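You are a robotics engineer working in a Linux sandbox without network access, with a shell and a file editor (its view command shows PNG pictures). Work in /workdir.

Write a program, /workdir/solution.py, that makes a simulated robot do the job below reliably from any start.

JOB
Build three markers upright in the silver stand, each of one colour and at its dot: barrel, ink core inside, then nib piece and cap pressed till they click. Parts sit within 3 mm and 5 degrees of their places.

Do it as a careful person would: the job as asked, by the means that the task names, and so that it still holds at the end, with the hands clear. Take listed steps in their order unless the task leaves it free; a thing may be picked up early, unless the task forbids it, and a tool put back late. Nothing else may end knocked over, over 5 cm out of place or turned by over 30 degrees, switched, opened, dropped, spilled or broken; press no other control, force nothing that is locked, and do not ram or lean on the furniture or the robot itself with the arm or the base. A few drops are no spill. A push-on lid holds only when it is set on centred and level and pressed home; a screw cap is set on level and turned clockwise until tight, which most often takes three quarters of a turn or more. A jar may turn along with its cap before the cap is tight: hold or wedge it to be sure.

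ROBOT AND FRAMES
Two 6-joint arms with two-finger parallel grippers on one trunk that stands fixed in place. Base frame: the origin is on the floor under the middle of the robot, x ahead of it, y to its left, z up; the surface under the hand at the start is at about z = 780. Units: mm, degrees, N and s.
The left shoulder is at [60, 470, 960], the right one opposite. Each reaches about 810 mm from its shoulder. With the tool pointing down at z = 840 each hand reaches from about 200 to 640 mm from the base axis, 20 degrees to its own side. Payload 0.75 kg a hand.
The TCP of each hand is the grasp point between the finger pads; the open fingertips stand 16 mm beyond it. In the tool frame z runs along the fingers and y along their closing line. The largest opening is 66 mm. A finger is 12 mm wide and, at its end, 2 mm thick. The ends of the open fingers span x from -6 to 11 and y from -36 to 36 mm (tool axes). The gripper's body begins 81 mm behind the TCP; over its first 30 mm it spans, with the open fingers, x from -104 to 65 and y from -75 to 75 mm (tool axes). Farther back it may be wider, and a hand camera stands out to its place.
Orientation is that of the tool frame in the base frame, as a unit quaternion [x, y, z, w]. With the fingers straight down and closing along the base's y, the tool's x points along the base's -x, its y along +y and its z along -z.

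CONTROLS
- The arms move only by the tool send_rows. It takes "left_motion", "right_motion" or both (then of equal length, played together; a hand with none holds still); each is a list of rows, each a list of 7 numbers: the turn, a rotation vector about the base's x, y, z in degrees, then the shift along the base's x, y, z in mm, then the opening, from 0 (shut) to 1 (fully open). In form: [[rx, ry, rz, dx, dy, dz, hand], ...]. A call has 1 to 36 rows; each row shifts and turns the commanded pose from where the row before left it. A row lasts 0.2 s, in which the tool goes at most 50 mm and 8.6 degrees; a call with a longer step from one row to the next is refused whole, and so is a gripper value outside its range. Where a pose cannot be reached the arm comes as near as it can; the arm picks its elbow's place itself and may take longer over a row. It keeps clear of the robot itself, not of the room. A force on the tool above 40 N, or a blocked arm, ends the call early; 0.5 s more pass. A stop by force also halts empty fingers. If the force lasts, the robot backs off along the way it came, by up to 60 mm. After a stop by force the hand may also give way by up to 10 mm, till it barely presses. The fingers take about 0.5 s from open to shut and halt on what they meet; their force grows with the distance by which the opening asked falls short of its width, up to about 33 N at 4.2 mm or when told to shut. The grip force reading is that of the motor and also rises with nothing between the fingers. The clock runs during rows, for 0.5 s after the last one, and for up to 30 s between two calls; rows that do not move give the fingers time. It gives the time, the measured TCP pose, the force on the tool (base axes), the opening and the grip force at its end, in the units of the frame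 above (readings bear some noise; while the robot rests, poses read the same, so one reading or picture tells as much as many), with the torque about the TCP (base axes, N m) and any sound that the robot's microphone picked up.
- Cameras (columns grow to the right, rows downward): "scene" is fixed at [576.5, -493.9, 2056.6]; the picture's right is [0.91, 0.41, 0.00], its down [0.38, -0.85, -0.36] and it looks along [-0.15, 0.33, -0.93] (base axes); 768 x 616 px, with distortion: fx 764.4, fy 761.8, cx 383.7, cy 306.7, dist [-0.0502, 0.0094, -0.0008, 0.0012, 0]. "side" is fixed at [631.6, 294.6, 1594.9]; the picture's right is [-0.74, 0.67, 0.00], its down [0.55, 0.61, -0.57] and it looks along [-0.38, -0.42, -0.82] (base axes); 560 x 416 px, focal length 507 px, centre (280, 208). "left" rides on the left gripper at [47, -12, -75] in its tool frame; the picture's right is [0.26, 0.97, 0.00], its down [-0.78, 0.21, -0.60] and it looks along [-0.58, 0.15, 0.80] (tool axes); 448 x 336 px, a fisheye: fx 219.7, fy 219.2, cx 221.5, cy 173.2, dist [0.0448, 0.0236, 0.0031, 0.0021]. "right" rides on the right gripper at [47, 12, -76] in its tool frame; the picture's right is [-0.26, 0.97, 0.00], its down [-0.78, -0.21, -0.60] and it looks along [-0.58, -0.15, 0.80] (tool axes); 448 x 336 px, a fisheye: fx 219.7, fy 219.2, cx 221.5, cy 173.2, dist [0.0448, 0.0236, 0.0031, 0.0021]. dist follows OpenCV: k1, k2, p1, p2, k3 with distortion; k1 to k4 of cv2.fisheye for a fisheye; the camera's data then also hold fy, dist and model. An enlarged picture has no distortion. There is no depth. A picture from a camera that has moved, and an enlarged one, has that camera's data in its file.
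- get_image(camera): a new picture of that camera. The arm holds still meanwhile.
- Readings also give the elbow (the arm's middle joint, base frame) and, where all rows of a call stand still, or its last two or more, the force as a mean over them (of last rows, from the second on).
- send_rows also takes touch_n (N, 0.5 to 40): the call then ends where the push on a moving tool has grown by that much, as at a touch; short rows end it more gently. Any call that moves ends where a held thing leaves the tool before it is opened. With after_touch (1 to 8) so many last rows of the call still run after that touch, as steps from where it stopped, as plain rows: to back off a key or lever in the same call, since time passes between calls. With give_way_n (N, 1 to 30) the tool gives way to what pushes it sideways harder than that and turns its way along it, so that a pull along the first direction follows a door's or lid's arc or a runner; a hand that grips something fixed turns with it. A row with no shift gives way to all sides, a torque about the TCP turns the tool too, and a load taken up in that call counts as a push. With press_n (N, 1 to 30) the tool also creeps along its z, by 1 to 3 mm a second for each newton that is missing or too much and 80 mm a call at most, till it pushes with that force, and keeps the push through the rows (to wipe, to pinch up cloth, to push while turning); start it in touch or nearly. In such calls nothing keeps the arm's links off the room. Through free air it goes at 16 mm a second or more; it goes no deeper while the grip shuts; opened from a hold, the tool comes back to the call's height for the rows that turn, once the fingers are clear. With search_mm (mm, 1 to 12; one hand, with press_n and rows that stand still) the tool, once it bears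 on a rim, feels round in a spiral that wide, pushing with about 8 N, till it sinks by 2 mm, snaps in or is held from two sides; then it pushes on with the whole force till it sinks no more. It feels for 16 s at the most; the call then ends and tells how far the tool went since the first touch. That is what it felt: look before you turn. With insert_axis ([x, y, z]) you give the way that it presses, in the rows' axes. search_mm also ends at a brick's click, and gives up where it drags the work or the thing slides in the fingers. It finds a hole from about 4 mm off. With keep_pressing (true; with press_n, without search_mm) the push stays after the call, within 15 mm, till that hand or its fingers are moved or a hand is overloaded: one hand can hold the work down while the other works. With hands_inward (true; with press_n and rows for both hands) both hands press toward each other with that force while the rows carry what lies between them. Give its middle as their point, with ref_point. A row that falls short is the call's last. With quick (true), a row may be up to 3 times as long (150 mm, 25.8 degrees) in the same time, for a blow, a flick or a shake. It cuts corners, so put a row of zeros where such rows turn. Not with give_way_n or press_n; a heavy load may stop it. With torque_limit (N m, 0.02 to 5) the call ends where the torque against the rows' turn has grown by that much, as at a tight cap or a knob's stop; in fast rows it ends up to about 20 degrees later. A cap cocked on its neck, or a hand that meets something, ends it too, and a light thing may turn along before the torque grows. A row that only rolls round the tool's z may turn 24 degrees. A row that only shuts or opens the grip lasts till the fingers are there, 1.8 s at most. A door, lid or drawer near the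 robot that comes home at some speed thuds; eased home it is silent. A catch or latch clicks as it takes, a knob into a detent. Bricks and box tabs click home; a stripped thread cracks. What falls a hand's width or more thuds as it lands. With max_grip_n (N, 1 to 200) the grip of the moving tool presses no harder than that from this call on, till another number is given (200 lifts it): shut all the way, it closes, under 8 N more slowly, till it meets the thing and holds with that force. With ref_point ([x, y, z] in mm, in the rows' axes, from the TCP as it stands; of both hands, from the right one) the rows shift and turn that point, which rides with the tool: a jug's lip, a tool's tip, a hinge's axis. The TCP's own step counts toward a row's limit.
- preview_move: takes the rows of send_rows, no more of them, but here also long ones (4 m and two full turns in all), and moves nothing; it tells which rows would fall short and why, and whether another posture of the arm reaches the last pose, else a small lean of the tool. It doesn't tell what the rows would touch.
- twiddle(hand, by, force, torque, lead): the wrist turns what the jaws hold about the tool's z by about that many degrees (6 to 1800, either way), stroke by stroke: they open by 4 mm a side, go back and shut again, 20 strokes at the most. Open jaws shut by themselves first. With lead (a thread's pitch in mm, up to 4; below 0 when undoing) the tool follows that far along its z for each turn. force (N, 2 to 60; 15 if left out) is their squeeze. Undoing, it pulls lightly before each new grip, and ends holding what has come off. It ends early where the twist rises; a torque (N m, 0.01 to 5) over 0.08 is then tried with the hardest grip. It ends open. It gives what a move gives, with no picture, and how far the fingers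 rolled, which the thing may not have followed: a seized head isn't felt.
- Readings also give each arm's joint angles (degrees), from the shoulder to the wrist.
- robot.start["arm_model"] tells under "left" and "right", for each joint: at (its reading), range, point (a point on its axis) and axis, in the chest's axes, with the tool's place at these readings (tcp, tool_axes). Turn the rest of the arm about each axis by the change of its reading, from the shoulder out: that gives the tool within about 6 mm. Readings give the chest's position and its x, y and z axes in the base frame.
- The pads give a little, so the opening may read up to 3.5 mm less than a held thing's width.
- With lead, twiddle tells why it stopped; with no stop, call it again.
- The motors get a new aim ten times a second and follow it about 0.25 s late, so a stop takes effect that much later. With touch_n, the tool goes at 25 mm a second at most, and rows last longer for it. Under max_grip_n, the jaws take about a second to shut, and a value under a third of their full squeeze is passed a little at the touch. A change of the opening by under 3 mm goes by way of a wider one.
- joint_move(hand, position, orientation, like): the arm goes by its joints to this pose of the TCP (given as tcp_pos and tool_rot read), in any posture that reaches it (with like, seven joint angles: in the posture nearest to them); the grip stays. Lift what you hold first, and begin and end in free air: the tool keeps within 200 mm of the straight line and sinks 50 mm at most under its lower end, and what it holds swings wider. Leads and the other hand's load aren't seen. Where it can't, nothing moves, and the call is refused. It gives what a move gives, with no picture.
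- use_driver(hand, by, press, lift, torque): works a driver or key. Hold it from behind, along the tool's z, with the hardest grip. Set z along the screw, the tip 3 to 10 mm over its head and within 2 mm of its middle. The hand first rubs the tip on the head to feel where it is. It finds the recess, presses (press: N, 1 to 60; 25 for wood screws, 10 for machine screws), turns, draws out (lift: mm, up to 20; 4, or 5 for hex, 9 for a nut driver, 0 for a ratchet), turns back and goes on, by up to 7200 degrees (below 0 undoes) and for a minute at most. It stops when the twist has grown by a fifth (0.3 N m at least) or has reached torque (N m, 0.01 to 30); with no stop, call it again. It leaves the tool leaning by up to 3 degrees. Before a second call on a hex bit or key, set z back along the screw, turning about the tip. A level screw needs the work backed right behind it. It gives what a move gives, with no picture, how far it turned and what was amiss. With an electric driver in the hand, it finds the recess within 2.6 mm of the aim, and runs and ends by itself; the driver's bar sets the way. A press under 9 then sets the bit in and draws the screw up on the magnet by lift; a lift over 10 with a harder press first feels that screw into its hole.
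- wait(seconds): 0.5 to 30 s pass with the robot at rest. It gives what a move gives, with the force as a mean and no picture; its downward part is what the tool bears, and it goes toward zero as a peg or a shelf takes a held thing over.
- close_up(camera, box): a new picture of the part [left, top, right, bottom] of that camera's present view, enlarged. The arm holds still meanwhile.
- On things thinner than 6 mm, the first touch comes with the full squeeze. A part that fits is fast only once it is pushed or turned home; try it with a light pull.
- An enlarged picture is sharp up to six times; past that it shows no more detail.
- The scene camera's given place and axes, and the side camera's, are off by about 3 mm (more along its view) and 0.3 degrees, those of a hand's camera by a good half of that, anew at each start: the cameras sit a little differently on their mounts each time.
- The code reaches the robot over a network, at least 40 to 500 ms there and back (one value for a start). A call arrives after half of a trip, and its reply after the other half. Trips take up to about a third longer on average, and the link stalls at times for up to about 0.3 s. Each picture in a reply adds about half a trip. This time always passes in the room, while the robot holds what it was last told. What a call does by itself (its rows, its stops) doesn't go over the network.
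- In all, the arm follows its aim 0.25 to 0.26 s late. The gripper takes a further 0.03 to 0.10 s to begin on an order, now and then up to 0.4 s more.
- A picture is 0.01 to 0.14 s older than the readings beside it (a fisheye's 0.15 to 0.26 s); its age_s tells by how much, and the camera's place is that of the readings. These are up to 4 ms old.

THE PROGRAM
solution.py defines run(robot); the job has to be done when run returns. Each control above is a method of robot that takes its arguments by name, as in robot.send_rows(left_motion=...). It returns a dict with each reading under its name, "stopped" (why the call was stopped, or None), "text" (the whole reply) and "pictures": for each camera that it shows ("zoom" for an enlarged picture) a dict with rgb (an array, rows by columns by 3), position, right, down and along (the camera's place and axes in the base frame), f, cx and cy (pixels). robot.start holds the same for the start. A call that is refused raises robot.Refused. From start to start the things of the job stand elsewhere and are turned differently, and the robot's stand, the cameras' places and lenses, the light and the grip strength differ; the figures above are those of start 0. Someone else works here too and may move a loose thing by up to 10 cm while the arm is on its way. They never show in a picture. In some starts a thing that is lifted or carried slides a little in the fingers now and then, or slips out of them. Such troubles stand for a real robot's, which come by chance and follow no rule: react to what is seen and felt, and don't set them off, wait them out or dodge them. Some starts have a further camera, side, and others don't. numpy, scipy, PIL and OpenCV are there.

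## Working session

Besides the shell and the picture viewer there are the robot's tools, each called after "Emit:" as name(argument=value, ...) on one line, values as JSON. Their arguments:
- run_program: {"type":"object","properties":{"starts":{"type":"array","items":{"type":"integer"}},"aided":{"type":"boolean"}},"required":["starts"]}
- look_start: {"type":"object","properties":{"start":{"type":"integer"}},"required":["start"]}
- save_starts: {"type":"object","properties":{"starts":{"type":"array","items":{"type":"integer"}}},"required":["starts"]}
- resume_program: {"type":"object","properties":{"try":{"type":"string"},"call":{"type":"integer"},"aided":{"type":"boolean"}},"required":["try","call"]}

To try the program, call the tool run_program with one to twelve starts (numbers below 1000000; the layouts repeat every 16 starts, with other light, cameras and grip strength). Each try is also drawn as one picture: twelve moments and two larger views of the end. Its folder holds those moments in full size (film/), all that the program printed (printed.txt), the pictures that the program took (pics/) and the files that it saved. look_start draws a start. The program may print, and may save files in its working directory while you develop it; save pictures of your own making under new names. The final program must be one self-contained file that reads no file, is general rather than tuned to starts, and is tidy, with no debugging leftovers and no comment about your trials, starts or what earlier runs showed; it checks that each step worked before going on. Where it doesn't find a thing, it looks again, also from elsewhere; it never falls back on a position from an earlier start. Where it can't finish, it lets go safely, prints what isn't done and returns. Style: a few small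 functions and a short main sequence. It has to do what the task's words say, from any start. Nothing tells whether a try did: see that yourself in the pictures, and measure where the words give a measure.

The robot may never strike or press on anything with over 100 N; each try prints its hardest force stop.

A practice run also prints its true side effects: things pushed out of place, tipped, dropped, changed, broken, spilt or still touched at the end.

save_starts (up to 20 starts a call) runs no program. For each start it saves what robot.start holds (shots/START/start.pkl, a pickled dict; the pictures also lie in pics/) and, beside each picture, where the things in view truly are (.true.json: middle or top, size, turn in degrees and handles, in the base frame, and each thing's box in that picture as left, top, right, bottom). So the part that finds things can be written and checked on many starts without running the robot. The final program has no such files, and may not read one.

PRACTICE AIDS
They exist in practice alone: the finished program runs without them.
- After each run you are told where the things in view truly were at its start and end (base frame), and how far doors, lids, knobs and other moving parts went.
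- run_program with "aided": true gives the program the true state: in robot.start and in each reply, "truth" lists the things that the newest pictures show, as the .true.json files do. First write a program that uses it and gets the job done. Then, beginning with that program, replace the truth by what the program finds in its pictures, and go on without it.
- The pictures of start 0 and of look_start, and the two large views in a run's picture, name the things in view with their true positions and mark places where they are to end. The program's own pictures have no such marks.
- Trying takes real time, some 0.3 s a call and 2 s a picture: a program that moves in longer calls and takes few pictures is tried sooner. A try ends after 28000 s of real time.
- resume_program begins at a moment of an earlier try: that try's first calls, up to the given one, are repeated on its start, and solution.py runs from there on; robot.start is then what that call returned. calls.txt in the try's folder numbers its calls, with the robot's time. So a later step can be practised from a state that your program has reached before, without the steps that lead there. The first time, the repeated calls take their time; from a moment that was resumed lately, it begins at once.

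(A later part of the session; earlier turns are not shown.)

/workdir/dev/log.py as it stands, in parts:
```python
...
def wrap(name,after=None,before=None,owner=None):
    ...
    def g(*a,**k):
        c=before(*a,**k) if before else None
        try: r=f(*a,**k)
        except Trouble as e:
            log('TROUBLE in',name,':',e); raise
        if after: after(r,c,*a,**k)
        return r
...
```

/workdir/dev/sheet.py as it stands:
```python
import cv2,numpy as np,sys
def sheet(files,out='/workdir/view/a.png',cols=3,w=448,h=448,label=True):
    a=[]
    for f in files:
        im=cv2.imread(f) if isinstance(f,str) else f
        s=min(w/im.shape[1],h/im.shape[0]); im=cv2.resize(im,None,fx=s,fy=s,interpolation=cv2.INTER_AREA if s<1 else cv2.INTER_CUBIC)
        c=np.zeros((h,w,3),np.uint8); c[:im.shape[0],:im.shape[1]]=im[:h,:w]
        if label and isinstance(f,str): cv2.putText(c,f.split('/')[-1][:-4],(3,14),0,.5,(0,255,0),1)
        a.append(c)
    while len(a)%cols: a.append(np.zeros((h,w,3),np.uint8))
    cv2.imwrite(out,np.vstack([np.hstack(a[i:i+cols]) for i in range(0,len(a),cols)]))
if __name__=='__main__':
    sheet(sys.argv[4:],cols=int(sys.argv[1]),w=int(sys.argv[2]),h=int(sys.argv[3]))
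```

```bash
cd /workdir; python3 dev/brief.py 043 | grep -v ' cal ' | grep -E '==|ids|NO|TROUBLE|UNSEAT|pop|None|MOVE|~|DROP' | sed 's/TROUBLE in //g' | cut -c1-300
```

```text
== 043_start302
 ids cap1.0 cap.92 cap1.0 core1.0 core1.0 core1.0 barrel.98 barrel.99 barrel.98 nib.87 nib.93 nib.92 , missing []
 ids end shades [158.92 181. 241.] 182.0 cap~.94 barrel~.73 , missing []
 117 t273 L c2.9 blue barrel g45 s.95 u1 l-0.8 gap11.9 | WILL DROP thud DROPPED at [418.9, 36.8, 1006.1] play : test drop insert : test drop fit_one : test drop
 ids barrel~.75 , missing []
 145 t350 R c10.4 MOVE blue barrel~ g68 s.96 u3 l0.7 gap11.6 | l1.9 l1.8 put down
 ids barrel~.99 , missing []
 169 t406 R c9.9 blue barrel~ g68 s.68 u1 l0.7 gap11.8 | m.54/2/2 u2 l0.6 k.71 in thud ok.00/0. confirm : the blue barrel is not in its place fit_one : the blue barrel is not in its place
 ids barrel~.99 , missing []
 203 t480 R c18.4 MOVE blue barrel~ g98 s.97 u2 l0.3 gap12.0 | l1.7 l1.5 put down
 226 t537 R c11.6 blue barrel~ g45 s.98 u1 l4.4 l4.3 l4.4 gap12.0 | m.83/2/12 u1 l1.1 k.87 in ok.99/5.
 ids core~1.0 , missing []
 293 t688 R c2.2 red core g45 s1.00 u1 l-1.5 gap7.2 | WILL DROP DROPPED at [502.3, -219.4, 946.2] play : test drop insert : test drop fit_one : test drop
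 ids end shades [132.92 135. 137.] 214.0 cap~1.0 core1.0 , missing []
 315 t732 R c4.7 MOVE red core~ g75 s1.00 u1 l0.2 gap6.7 | l1.4 l1.4 put down
 ids nib.93 , missing []
 364 t839 L c0.8 red nib g23 s.00 pick : the red nib is no longer where it was fit_one : the red nib is no longer where it was
 ids end shades [76. 78. 86.] 193.0 cap~.99 nib~.84 , missing []
 417 t957 L c2.8 blue nib g45 s.93 u1 l3.1 l1.8 l-0.6 gap8.4 | WILL DROP thud DROPPED at [458.0, 133.4, 987.0] play : test drop insert : test drop fit_one : test drop
 ids nib~.75 , missing []
 447 t1026 L c22.4 MOVE blue nib~ g-105 s.84 u1 l4.1 l4.1 l4.0 gap7.4 | l0.6 l0.4 put down
 472 t1086 L c19.3 blue nib~ g90 s.85 u1 l3.0 l2.9 l3.0 gap8.6 | m.70/1/4 u1 l-0.8 k.72 in snap p3 p0 ok.86/5.
 ids end shades [67. 68. 70.] 166.5 cap~1.0 , missing []
 497 t1141 R c1.5 purple cap g30 s1.00 u1 l0.9 gap12.5 | WILL DROP thud DROPPED at [404.7, -55.6, 987.5] play : test drop insert : test drop fit_one : test drop
 523 t1199 R c9.4 purple cap~ g53 s.92 u1 l1.7 l1.2 gap12.8 | m.96/0/1 u1 l-0.7 k.98 in snap p2 p0 ok1.00/5.
 547 t1254 R c9.7 blue cap~ g45 s.96 u2 l3.7 l3.7 l3.6 gap12.9 | m.96/0/1 u3 l-1.8 k.95 in snap p3 p0 ok1.00/4.
 577 t1325 R c14.6 red cap~ g-75 s.98 u2 l0.2 gap13.1 | m.93/1/2 u1 l-2.4 k.97 in snap p3 p0 ok.99/4.
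== 043_start306
 ids cap1.0 cap1.0 core1.0 core1.0 core1.0 barrel.99 barrel.97 barrel.98 nib.82 nib.8 nib.8 None cap1.0 , missing []
 ids None nib.77 None None None , missing [('barrel', 'red')]
 70 t182 L c0.7 red barrel g30 s.95 u2 l3.1 l1.6 l0.4 gap11.8 | WILL DROP DROPPED at [419.3, -47.5, 992.4] play : test drop insert : test drop fit_one : test drop
 ids None None None None , missing [('barrel', 'red')]
 ids None None None None , missing [('barrel', 'red')]
 212 t560 L c2.6 purple barrel g45 s.98 u1 l-0.6 gap12.3 | m.94/2/1 u4 l5.7 NO m.93/2/1 u2 l1.4 k.94 in ok.99/4.
 ids core~1.0 , missing []
 291 t755 R c0.0 blue core g0 s1.00 u1 l2.2 l1.5 l0.7 gap7.3 | WILL DROP thud DROPPED at [444.7, -203.2, 1002.6] play : test drop insert : test drop fit_one : test drop
 315 t806 R c0.1 purple core g15 s1.00 u1 l0.6 gap7.3 | m.99/1/2 u1 l-2.6 k.96 in ok.04/0. fit_one : the blue core is out of reach fit_one : the blue core is out of reach fit_one : the blue core is out of reach fit_one : the blue core is out of reach fit_one : the blue core is out of reach fit_one :
 ids nib.78 , missing []
 334 t846 R c0.3 purple nib g15 s.83 u1 l1.3 l1.0 gap8.7 | WILL DROP DROPPED at [289.1, 45.9, 847.0] play : test drop insert : test drop fit_one : test drop
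== 043_start310
 ids cap.8 cap1.0 cap.92 core1.0 core1.0 core1.0 barrel.98 barrel.98 barrel.99 nib.84 nib.85 nib.83 , missing []
 ids None end shades [157.84 201. 212.] 214.5 cap~.91 None end shades [139.92 160. 169.08] 161.0 cap~.8 end shades [157. 187. 214.08] 230.5 cap~.77 None cap.81 None end shades [139.92 179. 191.] 192.5 cap~.91 None , missing [('barrel', 'red')]
 69 t178 L c0.2 red barrel g23 s.92 u1 l0.0 gap11.8 | WILL DROP thud DROPPED at [425.9, 0.7, 1005.0] play : test drop insert : test drop fit_one : test drop
 ids cap.79 None end shades [168.84 201. 230.] 248.0 cap~.78 None end shades [100. 167. 172.] 94.0 cap~.79 end shades [187.92 238. 255.] 199.5 cap~.76 barrel~.72 , missing []
 153 t386 L c1.0 purple barrel g30 s.95 u1 l-1.2 gap12.2 | m.98/1/3 u3 l8.1 NO m.98/2/3 u1 l1.0 k.98 in ok.98/4.
 227 t591 R c1.9 blue barrel g38 s.91 u1 l0.3 gap11.9 | m.97/0/3 u5 l6.7 NO m.96/1/3 u2 l1.3 k.97 in ok.99/4.
 ids end shades [197. 221. 230.] 224.0 cap~.89 end shades [220. 252. 255.] 210.0 cap~.75 cap.81 end shades [143.92 190. 198.] 179.0 cap~.75 end shades [133.92 180. 207.] 205.0 cap~.87 end shades [175. 191. 205.08] 184.0 cap~.75 cap.8 None , missing [('barrel', 'red')]
 259 t666 L c11.9 MOVE red barrel~ g75 s.49 u1 l0.4 gap12.2 | l2.4 l2.4 put down
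 ids nib.79 , missing []
 387 t1023 R c0.1 purple nib g15 s.00 pick : the purple nib is no longer where it was fit_one : the purple nib is no longer where it was
 ids nib.81 , missing []
 400 t1051 R c0.4 purple nib g30 s.65 u2 l1.8 l-0.4 gap8.4 | WILL DROP thud DROPPED at [345.5, 84.1, 967.5] play : test drop insert : test drop fit_one : test drop
== 043_start311
 ids cap1.0 cap1.0 core1.0 core1.0 cap1.0 core1.0 barrel.96 barrel.97 nib.83 barrel.95 nib.81 nib.83 , missing []
 ids barrel.93 , missing []
 69 t193 L c0.0 red barrel g0 s.78 u2 l0.7 gap12.1 | WILL DROP thud DROPPED at [455.7, 197.7, 1007.0] play : test drop insert : test drop fit_one : test drop
 91 t241 L c0.1 purple barrel g15 s.95 u1 l1.5 l1.3 l1.1 gap12.4 | m.98/1/2 u2 l5.6 NO m.96/1/1 u1 l-0.2 k.95 in ok1.00/4.
 ids core~1.0 , missing []
 207 t531 R c2.7 red core g45 s1.00 u1 l1.7 l0.4 gap7.7 | WILL DROP DROPPED at [459.1, -174.8, 932.5] play : test drop insert : test drop fit_one : test drop fit_one : the red core is out of reach fit_one : the red core is out of reach fit_one : the red core is out of reach fit_one : the red core is
 ids nib.91 , missing []
 230 t582 L c0.1 purple nib g15 s.00 pick : the purple nib is no longer where it was fit_one : the purple nib is no longer where it was
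 ids cap1.0 , missing []
 287 t728 L c0.1 purple cap g23 s.84 u1 l-2.5 gap13.4 | WILL DROP thud DROPPED at [281.8, -83.4, 896.6] play : test drop insert : test drop fit_one : test drop
== 043_start313
 ids core1.0 core1.0 core1.0 cap1.0 cap1.0 cap.89 barrel.98 barrel.97 barrel.93 nib.75 nib.82 nib.85 , missing []
 ids barrel~1.0 , missing []
 123 t299 L c0.7 blue barrel g23 s.85 u1 l0.3 gap12.1 | WILL DROP thud DROPPED at [372.2, -60.5, 1013.5] play : test drop insert : test drop fit_one : test drop
 146 t352 L c9.7 blue barrel~ g53 s.99 u2 l5.3 l5.1 l5.2 gap12.1 | m.92/4/2 u1 l-0.3 k.96 in ok.99/5.
 ids core1.0 , missing []
 218 t524 R c1.0 red core g30 s1.00 u1 l2.0 l1.3 l0.4 gap7.0 | WILL DROP thud DROPPED at [402.7, -221.6, 995.6] play : test drop insert : test drop fit_one : test drop
 ids None None nib.71 , missing []
 261 t615 L c0.1 red nib g7 s.00 pick : the red nib is no longer where it was fit_one : the red nib is no longer where it was
 ids nib.78 , missing []
 337 t779 L c1.2 blue nib g30 s.79 u1 l1.4 l0.1 gap8.1 | WILL DROP thud DROPPED at [348.7, 180.3, 973.4] play : test drop insert : test drop fit_one : test drop
 ids cap.96 , missing []
 404 t930 L c0.5 red cap g23 s.79 u1 l-3.1 gap12.8 | WILL DROP thud DROPPED at [302.5, -90.4, 1000.6] play : test drop insert : test drop fit_one : test drop
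== 043_start317
 ids cap1.0 core1.0 cap1.0 core1.0 core1.0 cap1.0 barrel.96 nib.88 barrel.97 barrel.99 nib.7 nib.79 , missing []
 ids cap1.0 barrel.98 , missing []
 123 t323 R c2.0 purple barrel g38 s.97 u1 l2.0 l-1.5 gap12.1 | WILL DROP DROPPED at [456.8, 67.3, 980.3] play : test drop insert : test drop fit_one : test drop
 ids core1.0 , missing []
 194 t503 R c0.0 purple core g0 s1.00 u1 l-0.8 gap6.9 | WILL DROP DROPPED at [457.6, -269.6, 927.3] play : test drop insert : test drop fit_one : test drop
 ids nib.87 , missing []
 258 t646 R c0.0 purple nib g0 s.77 u2 l-0.5 gap8.4 | WILL DROP DROPPED at [314.3, -116.7, 878.1] play : test drop insert : test drop fit_one : test drop
 ids cap1.0 , missing []
 349 t858 R c0.0 purple cap g0 s.73 u1 l-0.3 gap12.8 | WILL DROP DROPPED at [331.6, -324.2, 892.5] play : test drop insert : test drop fit_one : test drop
```

```bash
cd /workdir && W=260 ./lg 043_start310 | grep -E 'identify red|fit .* id .* red|mosaic|MOVE|put down|pick .* red barrel' | cut -c1-250 | sed -n 7,50p; ls runs/043_start310/mos*.jpg
```

```text
[61 t163 r230] fit 009 id .98 red barrel foot [456.94 120.13 791.06] lean [-.15 -.31] moved [.55 -0. .06] TRUE [455.0, 120.0, 841.0] tilt 0
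[69 t178 r253] identify red [325.59 187.21] 188 -> red nib foot [326.02 192.61 792.18] lean [.33 -.38] | others [('nib', True_, .83), ('nib', True_, .79), ('cap', True_, .3), ('nib', False_, .21), ('nib', False_, .17)]
[69 t178 r253] fit 013 id .79 red nib foot [326.02 192.61 792.18] lean [.33 -.38] moved [-.85 .38 1.18] TRUE [325.0, 191.0, 809.0] tilt 0
[71 t183 r260] fit 014 pick .92 red barrel foot [456.66 118.92 790.3] lean [-.12 -.08] moved [-.28 -.21 -.77] TRUE [455.0, 120.0, 841.0] tilt 0
[88 t212 r315] mosaic 015
[92 t224 r330] identify red [413.83 49.98] 2512 -> None | others [('barrel', False_, .56), ('barrel', True_, .48), ('core', True_, .42), ('cap', True_, .31), ('barrel', True_, .29)]
[92 t224 r330] fit 016 id .56 red barrel foot [404.43 130.96 788.66] mid [413.88 83.48 801.16] axis [.19 -.95 .25] moved [-1.73 -.7 -8.84] TRUE [409.0, 67.0, 816.0] tilt 113
[96 t231 r340] identify red [405.78 103.22] 1092 -> red cap foot [420.12 75.87 794.16] mid [413.93 92.23 794.89] axis [-.35 .93 .04] | others [('cap', False_, .91), ('cap', False_, .86), ('barrel', False_, .6), ('cap', False_, .48), ('barrel', False_
[96 t231 r340] fit 018 id .91 red cap foot [407.75 108.58 795.62] mid [413.93 92.23 794.89] axis [.35 -.93 -.04] moved [-.47 -2.56 -2.38] TRUE [285.0, -95.0, 798.0] tilt 0
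[101 t246 r359] identify red [436.03 7.14] 948 -> None | others []
[110 t269 r391] identify red [431.12 32.6] 1201 -> red cap foot [433.61 11.91 806.77] mid [429.91 28.68 803.41] axis [-.21 .96 -.19] | others [('cap', False_, .8), ('cap', False_, .78), ('cap', False_, .74), ('barrel', False_, .65), ('barrel', False_
[110 t269 r391] fit 020 id .80 red cap foot [426.21 45.45 800.05] mid [429.91 28.68 803.41] axis [.21 -.96 .19] moved [-1.47 2.21 2.05] TRUE [285.0, -95.0, 798.0] tilt 0
[115 t286 r410] identify red [407.89 100.83] 616 -> red cap foot [407.74 112.36 792.34] mid [412.47 95.52 792.98] axis [.27 -.96 .04] | others [('cap', False_, .77), ('cap', False_, .76), ('barrel', False_, .62), ('barrel', False_, .56), ('barrel', F
[115 t286 r410] fit 022 id .77 red cap foot [407.74 112.36 792.34] mid [412.47 95.52 792.98] axis [.27 -.96 .04] moved [4.02 -1.56 -5.66] TRUE [285.0, -95.0, 798.0] tilt 0
[122 t308 r436] identify red [415.74 38.66] 3048 -> None | others [('barrel', False_, .55), ('barrel', False_, .26), ('cap', True_, .15), ('nib', False_, .14)]
[122 t308 r436] fit 023 id .55 red barrel foot [403.3 117.65 798.01] mid [418.35 69.98 799.11] axis [.3 -.95 .02] moved [-5.49 -.62 .51] TRUE [409.0, 67.0, 816.0] tilt 113
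[138 t340 r488] mosaic 024
[140 t351 r501] identify red [284.67 -95.35] 801 -> red cap foot [285.39 -95.78 780.9] lean [-.08 -.07] | others [('cap', True_, .81), ('nib', True_, .45), ('barrel', True_, .38), ('barrel', True_, .38), ('nib', False_, .38)]
[140 t351 r501] fit 025 id .81 red cap foot [285.39 -95.78 780.9] lean [-.08 -.07] moved [.13 -.85 .9] TRUE [285.0, -95.0, 798.0] tilt 0
[145 t369 r522] identify red [413.6 50.18] 2490 -> None | others [('barrel', True_, .44), ('barrel', False_, .41), ('core', True_, .37), ('cap', True_, .34), ('barrel', True_, .32)]
[145 t369 r522] fit 026 id .44 red barrel foot [420.57 21.32 825.31] lean [-.02 .01] moved [.46 .04 .31] TRUE [409.0, 67.0, 816.0] tilt 113
[149 t376 r532] identify red [405.55 103.37] 1085 -> red cap foot [419.84 75.99 794.33] mid [413.7 92.36 794.96] axis [-.35 .94 .04] | others [('cap', False_, .91), ('cap', False_, .85), ('barrel', False_, .59), ('cap', False_, .48), ('barrel', False
[149 t376 r533] fit 028 id .91 red cap foot [407.55 108.74 795.6] mid [413.7 92.36 794.96] axis [.35 -.94 -.04] moved [-.65 -2.58 -2.4] TRUE [285.0, -95.0, 798.0] tilt 0
[153 t386 r546] identify red [799.4 473.36] 3880 -> None | others [('cap', False_, .56), ('cap', False_, .53), ('barrel', False_, .32), ('nib', True_, .28), ('nib', True_, .25)]
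[153 t386 r546] fit 029 id .56 red cap foot [809.41 466.2 789.87] mid [806.34 483.42 789.35] axis [-.18 .98 -.03] moved [3.69 1.2 2.87] TRUE [285.0, -95.0, 798.0] tilt 0
[188 t460 r672] mosaic 035
[190 t469 r680] identify red [284.48 -95.25] 751 -> red cap foot [285.54 -95.23 780.54] lean [-.03 -.07] | others [('cap', True_, .79), ('nib', True_, .45), ('nib', False_, .43), ('barrel', True_, .39), ('core', True_, .27)]
[190 t469 r680] fit 036 id .79 red cap foot [285.54 -95.23 780.54] lean [-.03 -.07] moved [-.53 -1.4 .54] TRUE [285.0, -95.0, 798.0] tilt 0
[195 t487 r698] identify red [413.86 49.96] 2517 -> None | others [('barrel', False_, .6), ('barrel', True_, .51), ('core', True_, .43), ('cap', True_, .36), ('barrel', True_, .29)]
[195 t487 r698] fit 037 id .60 red barrel foot [404.99 130.29 787.73] mid [413.75 82.96 801.25] axis [.18 -.95 .27] moved [-2.21 -.35 -9.77] TRUE [410.0, 67.0, 816.0] tilt 113
[200 t504 r717] identify red [405.81 103.21] 1094 -> red cap foot [408.66 108.71 793.36] mid [412.75 91.8 795.25] axis [.23 -.97 .11] | others [('cap', False_, .78), ('barrel', False_, .59), ('cap', False_, .5), ('barrel', False_, .48), ('cap', False
[200 t504 r717] fit 039 id .78 red cap foot [408.66 108.71 793.36] mid [412.75 91.8 795.25] axis [.23 -.97 .11] moved [.35 -2.42 -4.64] TRUE [285.0, -95.0, 798.0] tilt 0
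[206 t528 r743] identify red [435.87 7.] 979 -> None | others []
[217 t557 r780] identify red [431.85 31.43] 1223 -> red cap foot [430.46 50.06 801.83] mid [437.11 33.88 802.32] axis [.38 -.92 .03] | others [('cap', False_, .79), ('cap', False_, .79), ('cap', False_, .77), ('cap', False_, .71), ('barrel', False_, 
[217 t557 r780] fit 041 id .77 red cap foot [430.46 50.06 801.83] mid [437.11 33.88 802.32] axis [.38 -.92 .03] moved [-3.94 -.01 3.83] TRUE [285.0, -95.0, 798.0] tilt 0
[222 t573 r798] identify red [408.42 99.83] 622 -> red cap foot [407.1 114.83 792.34] mid [411.72 97.98 793.27] axis [.26 -.96 .05] | others [('cap', False_, .76), ('cap', False_, .73), ('barrel', False_, .63), ('barrel', False_, .53), ('barrel', Fal
[222 t573 r798] fit 043 id .76 red cap foot [416.35 81.13 794.19] mid [411.72 97.98 793.27] axis [-.26 .96 -.05] moved [.45 -2.15 -3.81] TRUE [285.0, -95.0, 798.0] tilt 0
[227 t591 r818] identify red [416.11 38.85] 2958 -> red barrel foot [401.19 131.64 794.32] mid [414.56 83.66 798.73] axis [.27 -.96 .09] | others [('barrel', False_, .72), ('barrel', False_, .3), ('cap', True_, .14)]
[227 t591 r818] fit 044 id .72 red barrel foot [401.19 131.64 794.32] mid [414.56 83.66 798.73] axis [.27 -.96 .09] moved [-5.46 -.72 -3.18] TRUE [410.0, 67.0, 816.0] tilt 113
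[259 t666 r939] PICK left cost 11.9 MOVE ONLY red barrel foot [401.19 131.64 794.32] mid [414.56 83.66 798.73] axis [.27 -.96 .09] grasp tilt 75 TRUE [410.0, 67.0, 816.0] tilt 113
[262 t682 r955] fit 050 pick .49 red barrel foot [401.09 134.98 794.4] mid [409.42 86.07 800.55] axis [.17 -.98 .12] moved [3.9 1.34 .08] TRUE [410.0, 67.0, 816.0] tilt 113
[274 t717 r1018] put down
[282 t729 r1041] mosaic 051
[287 t752 r1065] identify red [278.49 -19.65] 2432 -> red cap foot [300.78 -25.02 785.93] mid [286.13 -15.51 784.83] axis [-.84 .54 -.06] | others [('cap', False_, .89), ('cap', False_, .88), ('barrel', False_, .81), ('barrel', False_, .78), ('barrel
runs/043_start310/mos001.jpg
runs/043_start310/mos015.jpg
runs/043_start310/mos024.jpg
runs/043_start310/mos035.jpg
runs/043_start310/mos051.jpg
runs/043_start310/mos059.jpg
runs/043_start310/mos075.jpg
runs/043_start310/mos078.jpg
```

```bash
cd /workdir && W=360 ./lg 043_start310 | grep -E 'identify red|fit .* id .* red' | cut -c1-340 | tail -16;  cd runs/043_start310; python3 ../../dev/sheet.py 3 420 420 o016_id.jpg o018_id.jpg o044_id.jpg o053_id.jpg o055_id.jpg o057_id.jpg; ls o05*
```

```text
[287 t752 r1065] identify red [278.49 -19.65] 2432 -> red cap foot [300.78 -25.02 785.93] mid [286.13 -15.51 784.83] axis [-.84 .54 -.06] | others [('cap', False_, .89), ('cap', False_, .88), ('barrel', False_, .81), ('barrel', False_, .78), ('barrel', False_, .73)]
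[287 t752 r1065] fit 053 id .89 red cap foot [300.78 -25.02 785.93] mid [286.13 -15.51 784.83] axis [-.84 .54 -.06] moved [3.33 3.68 -1.07] TRUE [285.0, -95.0, 798.0] tilt 0
[292 t771 r1083] identify red [323.64 -57.96] 1529 -> red cap foot [342.06 -57.78 793.65] mid [326.74 -49.32 793.86] axis [-.88 .48 .01] | others [('cap', False_, .75), ('cap', False_, .74), ('cap', False_, .73), ('barrel', False_, .66), ('barrel', False_, .62)]
[292 t771 r1083] fit 055 id .74 red cap foot [342.06 -57.78 793.65] mid [326.74 -49.32 793.86] axis [-.88 .48 .01] moved [3.18 4.23 -4.35] TRUE [285.0, -95.0, 798.0] tilt 0
[294 t776 r1089] identify red [284.54 -95.32] 757 -> red cap foot [285.38 -95.47 780.64] lean [-.07 -.01] | others [('cap', True_, .81), ('nib', True_, .45), ('barrel', True_, .42), ('nib', False_, .41), ('barrel', True_, .39)]
[294 t776 r1089] fit 056 id .81 red cap foot [285.38 -95.47 780.64] lean [-.07 -.01] moved [-.75 -1.57 .64] TRUE [285.0, -95.0, 798.0] tilt 0
[306 t813 r1129] identify red [326.43 -63.44] 603 -> red cap foot [316.05 -44.14 795.41] mid [329.03 -55.51 798.32] axis [.74 -.65 .17] | others [('cap', False_, .75), ('cap', False_, .68), ('cap', False_, .36), ('cap', True_, .28), ('barrel', False_, .24)]
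[306 t813 r1129] fit 058 id .68 red cap foot [316.05 -44.14 795.41] mid [329.03 -55.51 798.32] axis [.74 -.65 .17] moved [-.73 -.56 -2.59] TRUE [285.0, -95.0, 798.0] tilt 0
[330 t882 r1213] identify red [278.17 -19.49] 2457 -> red cap foot [271.03 -6.47 783.88] mid [286. -15.51 784.34] axis [.86 -.52 .03] | others [('cap', False_, .87), ('cap', False_, .87), ('barrel', False_, .8), ('barrel', False_, .77), ('cap', False_, .74)]
[330 t882 r1213] fit 061 id .87 red cap foot [261.68 .48 782.43] mid [275.75 -9.73 784.44] axis [.8 -.58 .12] moved [1.2 1.31 -4.57] TRUE [285.0, -95.0, 798.0] tilt 0
[335 t901 r1234] identify red [323.44 -57.84] 1507 -> red cap foot [311.24 -41.1 793.99] mid [326.4 -49.83 794.01] axis [.87 -.5 0.] | others [('cap', False_, .75), ('cap', False_, .75), ('cap', False_, .71), ('barrel', False_, .66), ('barrel', False_, .61)]
[335 t901 r1234] fit 063 id .75 red cap foot [316.88 -42.89 792.45] mid [330.88 -53.14 794.72] axis [.8 -.59 .13] moved [.95 1.41 -5.55] TRUE [285.0, -95.0, 798.0] tilt 0
[337 t906 r1240] identify red [284.69 -95.36] 802 -> red cap foot [285.11 -95.06 780.9] lean [-0. -.01] | others [('cap', True_, .8), ('nib', True_, .45), ('barrel', True_, .41), ('barrel', True_, .41), ('nib', False_, .4)]
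[337 t906 r1240] fit 064 id .80 red cap foot [285.11 -95.06 780.9] lean [-0. -.01] moved [-.17 -1.13 .9] TRUE [285.0, -95.0, 798.0] tilt 0
[342 t922 r1260] identify red [799.4 473.36] 3879 -> None | others [('cap', False_, .54), ('cap', False_, .53), ('barrel', False_, .42), ('barrel', False_, .33), ('cap', True_, .32)]
[342 t922 r1260] fit 065 id .54 red cap foot [803.14 501.82 788.11] mid [806.21 484.59 788.57] axis [.18 -.98 .03] moved [-1.67 -.17 1.11] TRUE [285.0, -95.0, 798.0] tilt 0
o050_pick.jpg
o052_end.jpg
o053_id.jpg
o054_end.jpg
o055_id.jpg
o056_id.jpg
o057_end.jpg
o058_id.jpg[ WARN:0@0.041] global loadsave.cpp:275 findDecoder imread_('o057_id.jpg'): can't open/read file: check file path/integrity
Traceback (most recent call last):
  File "/workdir/runs/043_start310/../../dev/sheet.py", line 13, in <module>
    sheet(sys.argv[4:],cols=int(sys.argv[1]),w=int(sys.argv[2]),h=int(sys.argv[3]))
    ~~~~~^^^^^^^^^^^^^^^^^^^^^^^^^^^^^^^^^^^^^^^^^^^^^^^^^^^^^^^^^^^^^^^^^^^^^^^^^^
  File "/workdir/runs/043_start310/../../dev/sheet.py", line 6, in sheet
    s=min(w/im.shape[1],h/im.shape[0]); im=cv2.resize(im,None,fx=s,fy=s,interpolation=cv2.INTER_AREA if s<1 else cv2.INTER_CUBIC)
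            ^^^^^^^^
AttributeError: 'NoneType' object has no attribute 'shape'
```

View /workdir/view/a.png

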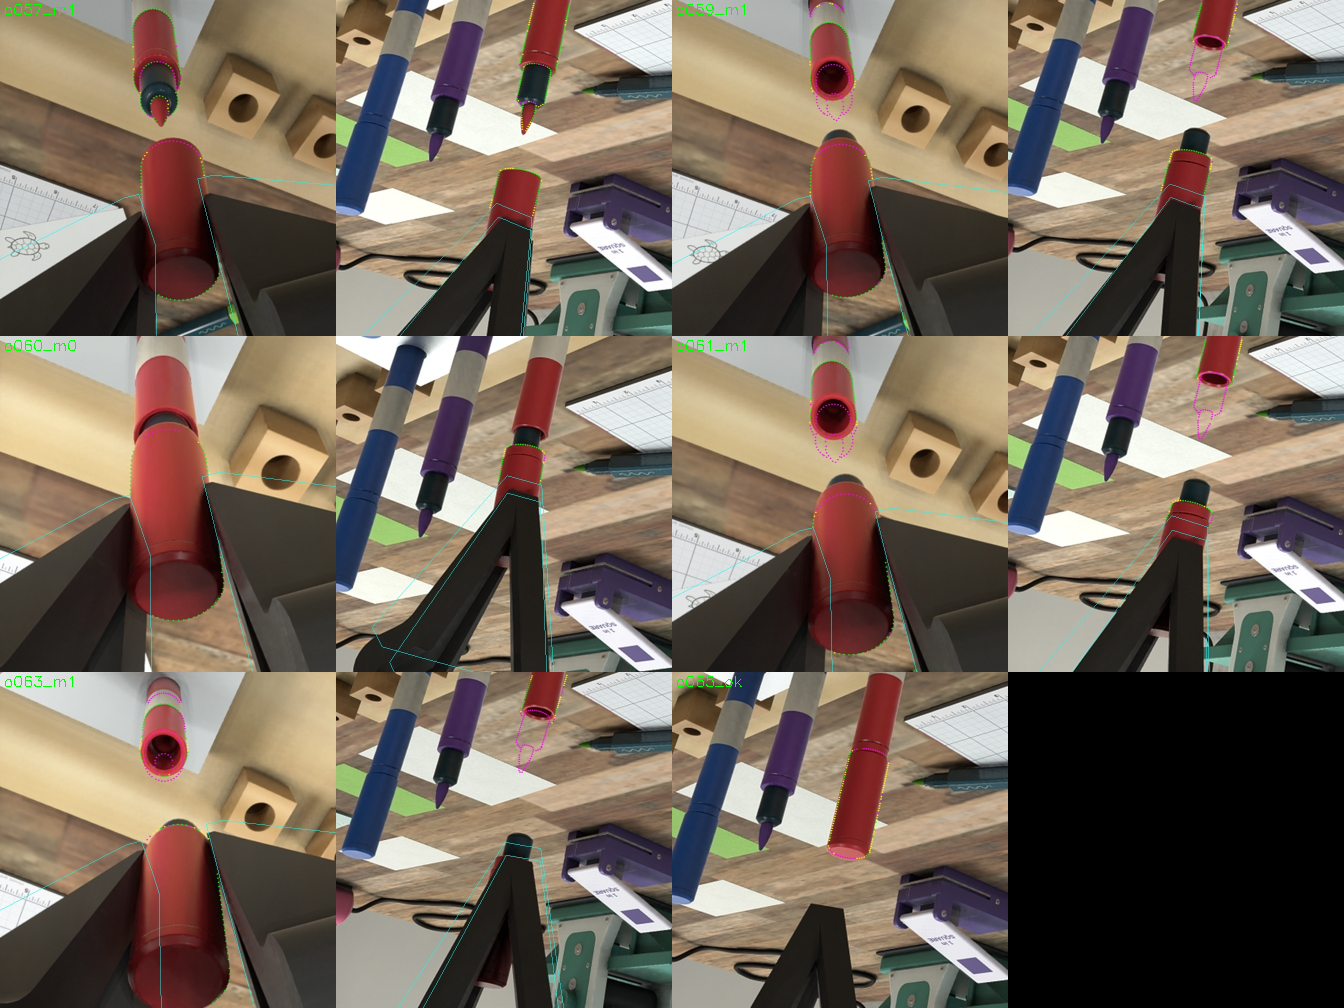

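```bash
cd /workdir/runs/043_start310; python3 ../../dev/sheet.py 3 400 400 o016_id.jpg o018_id.jpg o044_id.jpg o050_pick.jpg o053_id.jpg o055_id.jpg; W=240 ../../lg 043_start302 | grep -A16 'PICK right cost 9.9' | cut -c1-240
```

```text
[169 t406 r637] PICK right cost 9.9 blue barrel foot [445.06 -275.54 800.86] mid [444.41 -225.55 800.07] axis [-.01 1. -.02] grasp tilt 68 TRUE [445.0, -198.0, 797.0] tilt 90
[171 t412 r644] fit 030 pick .68 blue barrel foot [446.7 -274.82 796.77] mid [445.51 -224.83 797.26] axis [-.02 1. .01] moved [.65 -.28 -4.09] TRUE [445.0, -198.0, 797.0] tilt 90
[173 t416 r650] line_up 1 calls; off [2.45 1.57 7.99] q [43.48 45.7 69.13 -17.76 80.83 -44.56]
[174 t418 r652] lower 1 calls; left .7 at [445.31 -196.05 801.37] push 1.8
[176 t422 r661] picked right p [444.7 -190.01 836.31] q [43.57 44. 68.15 -17.67 84.46 -45.38] aim-q [.11 -1.19 -.83 -.1 .09 .03] gap 11.8 push -.6
[180 t440 r689] watcher [369.06 212.14 940.61] sight [.37 -.85 -.38] own [.66 -.33 -.68] holder q [64.58 46.32 66.44 -71.97 77.23 108.02]
[182 t440 r692] fit 031 m1 .89 blue hole foot [473.75 -61.24 797.46] lean [0. 0.] moved [.01 -.01 -.02] 
[182 t440 r692] fit 031 m1 .54 blue barrel foot [471.59 -60.39 846.11] lean [-.14 .25] moved [1.19 .01 -.06] TRUE [471.0, -56.0, 918.0] tilt 180
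[182 t440 r692] own sees [-.07 -1.37 .48] watcher shift [-2.2 -1.27 .68] score .54 in-hand change [-.18 .42 -2.26] twist [.04 -.23 -.1]
[184 t444 r699] line_up 2 calls; off [.66 1.83 7.73] q [64.43 48.03 65.95 -72.6 76.56 108.42]
[185 t447 r703] lower 1 calls; left .6 at [473.09 -62.04 820.04] push 1.1
[187 t447 r705] fit 032 m0 .71 blue barrel foot [475.64 -64.03 818.97] lean [-1.11 2.8] moved [-1.11 -.1 -.22] TRUE [474.0, -56.0, 891.0] tilt 178
[187 t447 r705] check score .71 in-hand change [-.17 -.97 3.26] twist [.09 -1.6 -.22]
[187 t447 r705] entered [473.75 -61.24 825.46]
[188 t450 r712] step [474.78 -60.24 803.98] lean [-.7 .31] force [-1. -.4 2.8] aim-q [-.1 -1.34 -.28 .23 -.35 .29]
[188 t450 r712] seated True off [1.03 1. -21.49] push 2.8
[189 t451 r715] ! send_rows heard: thud
```

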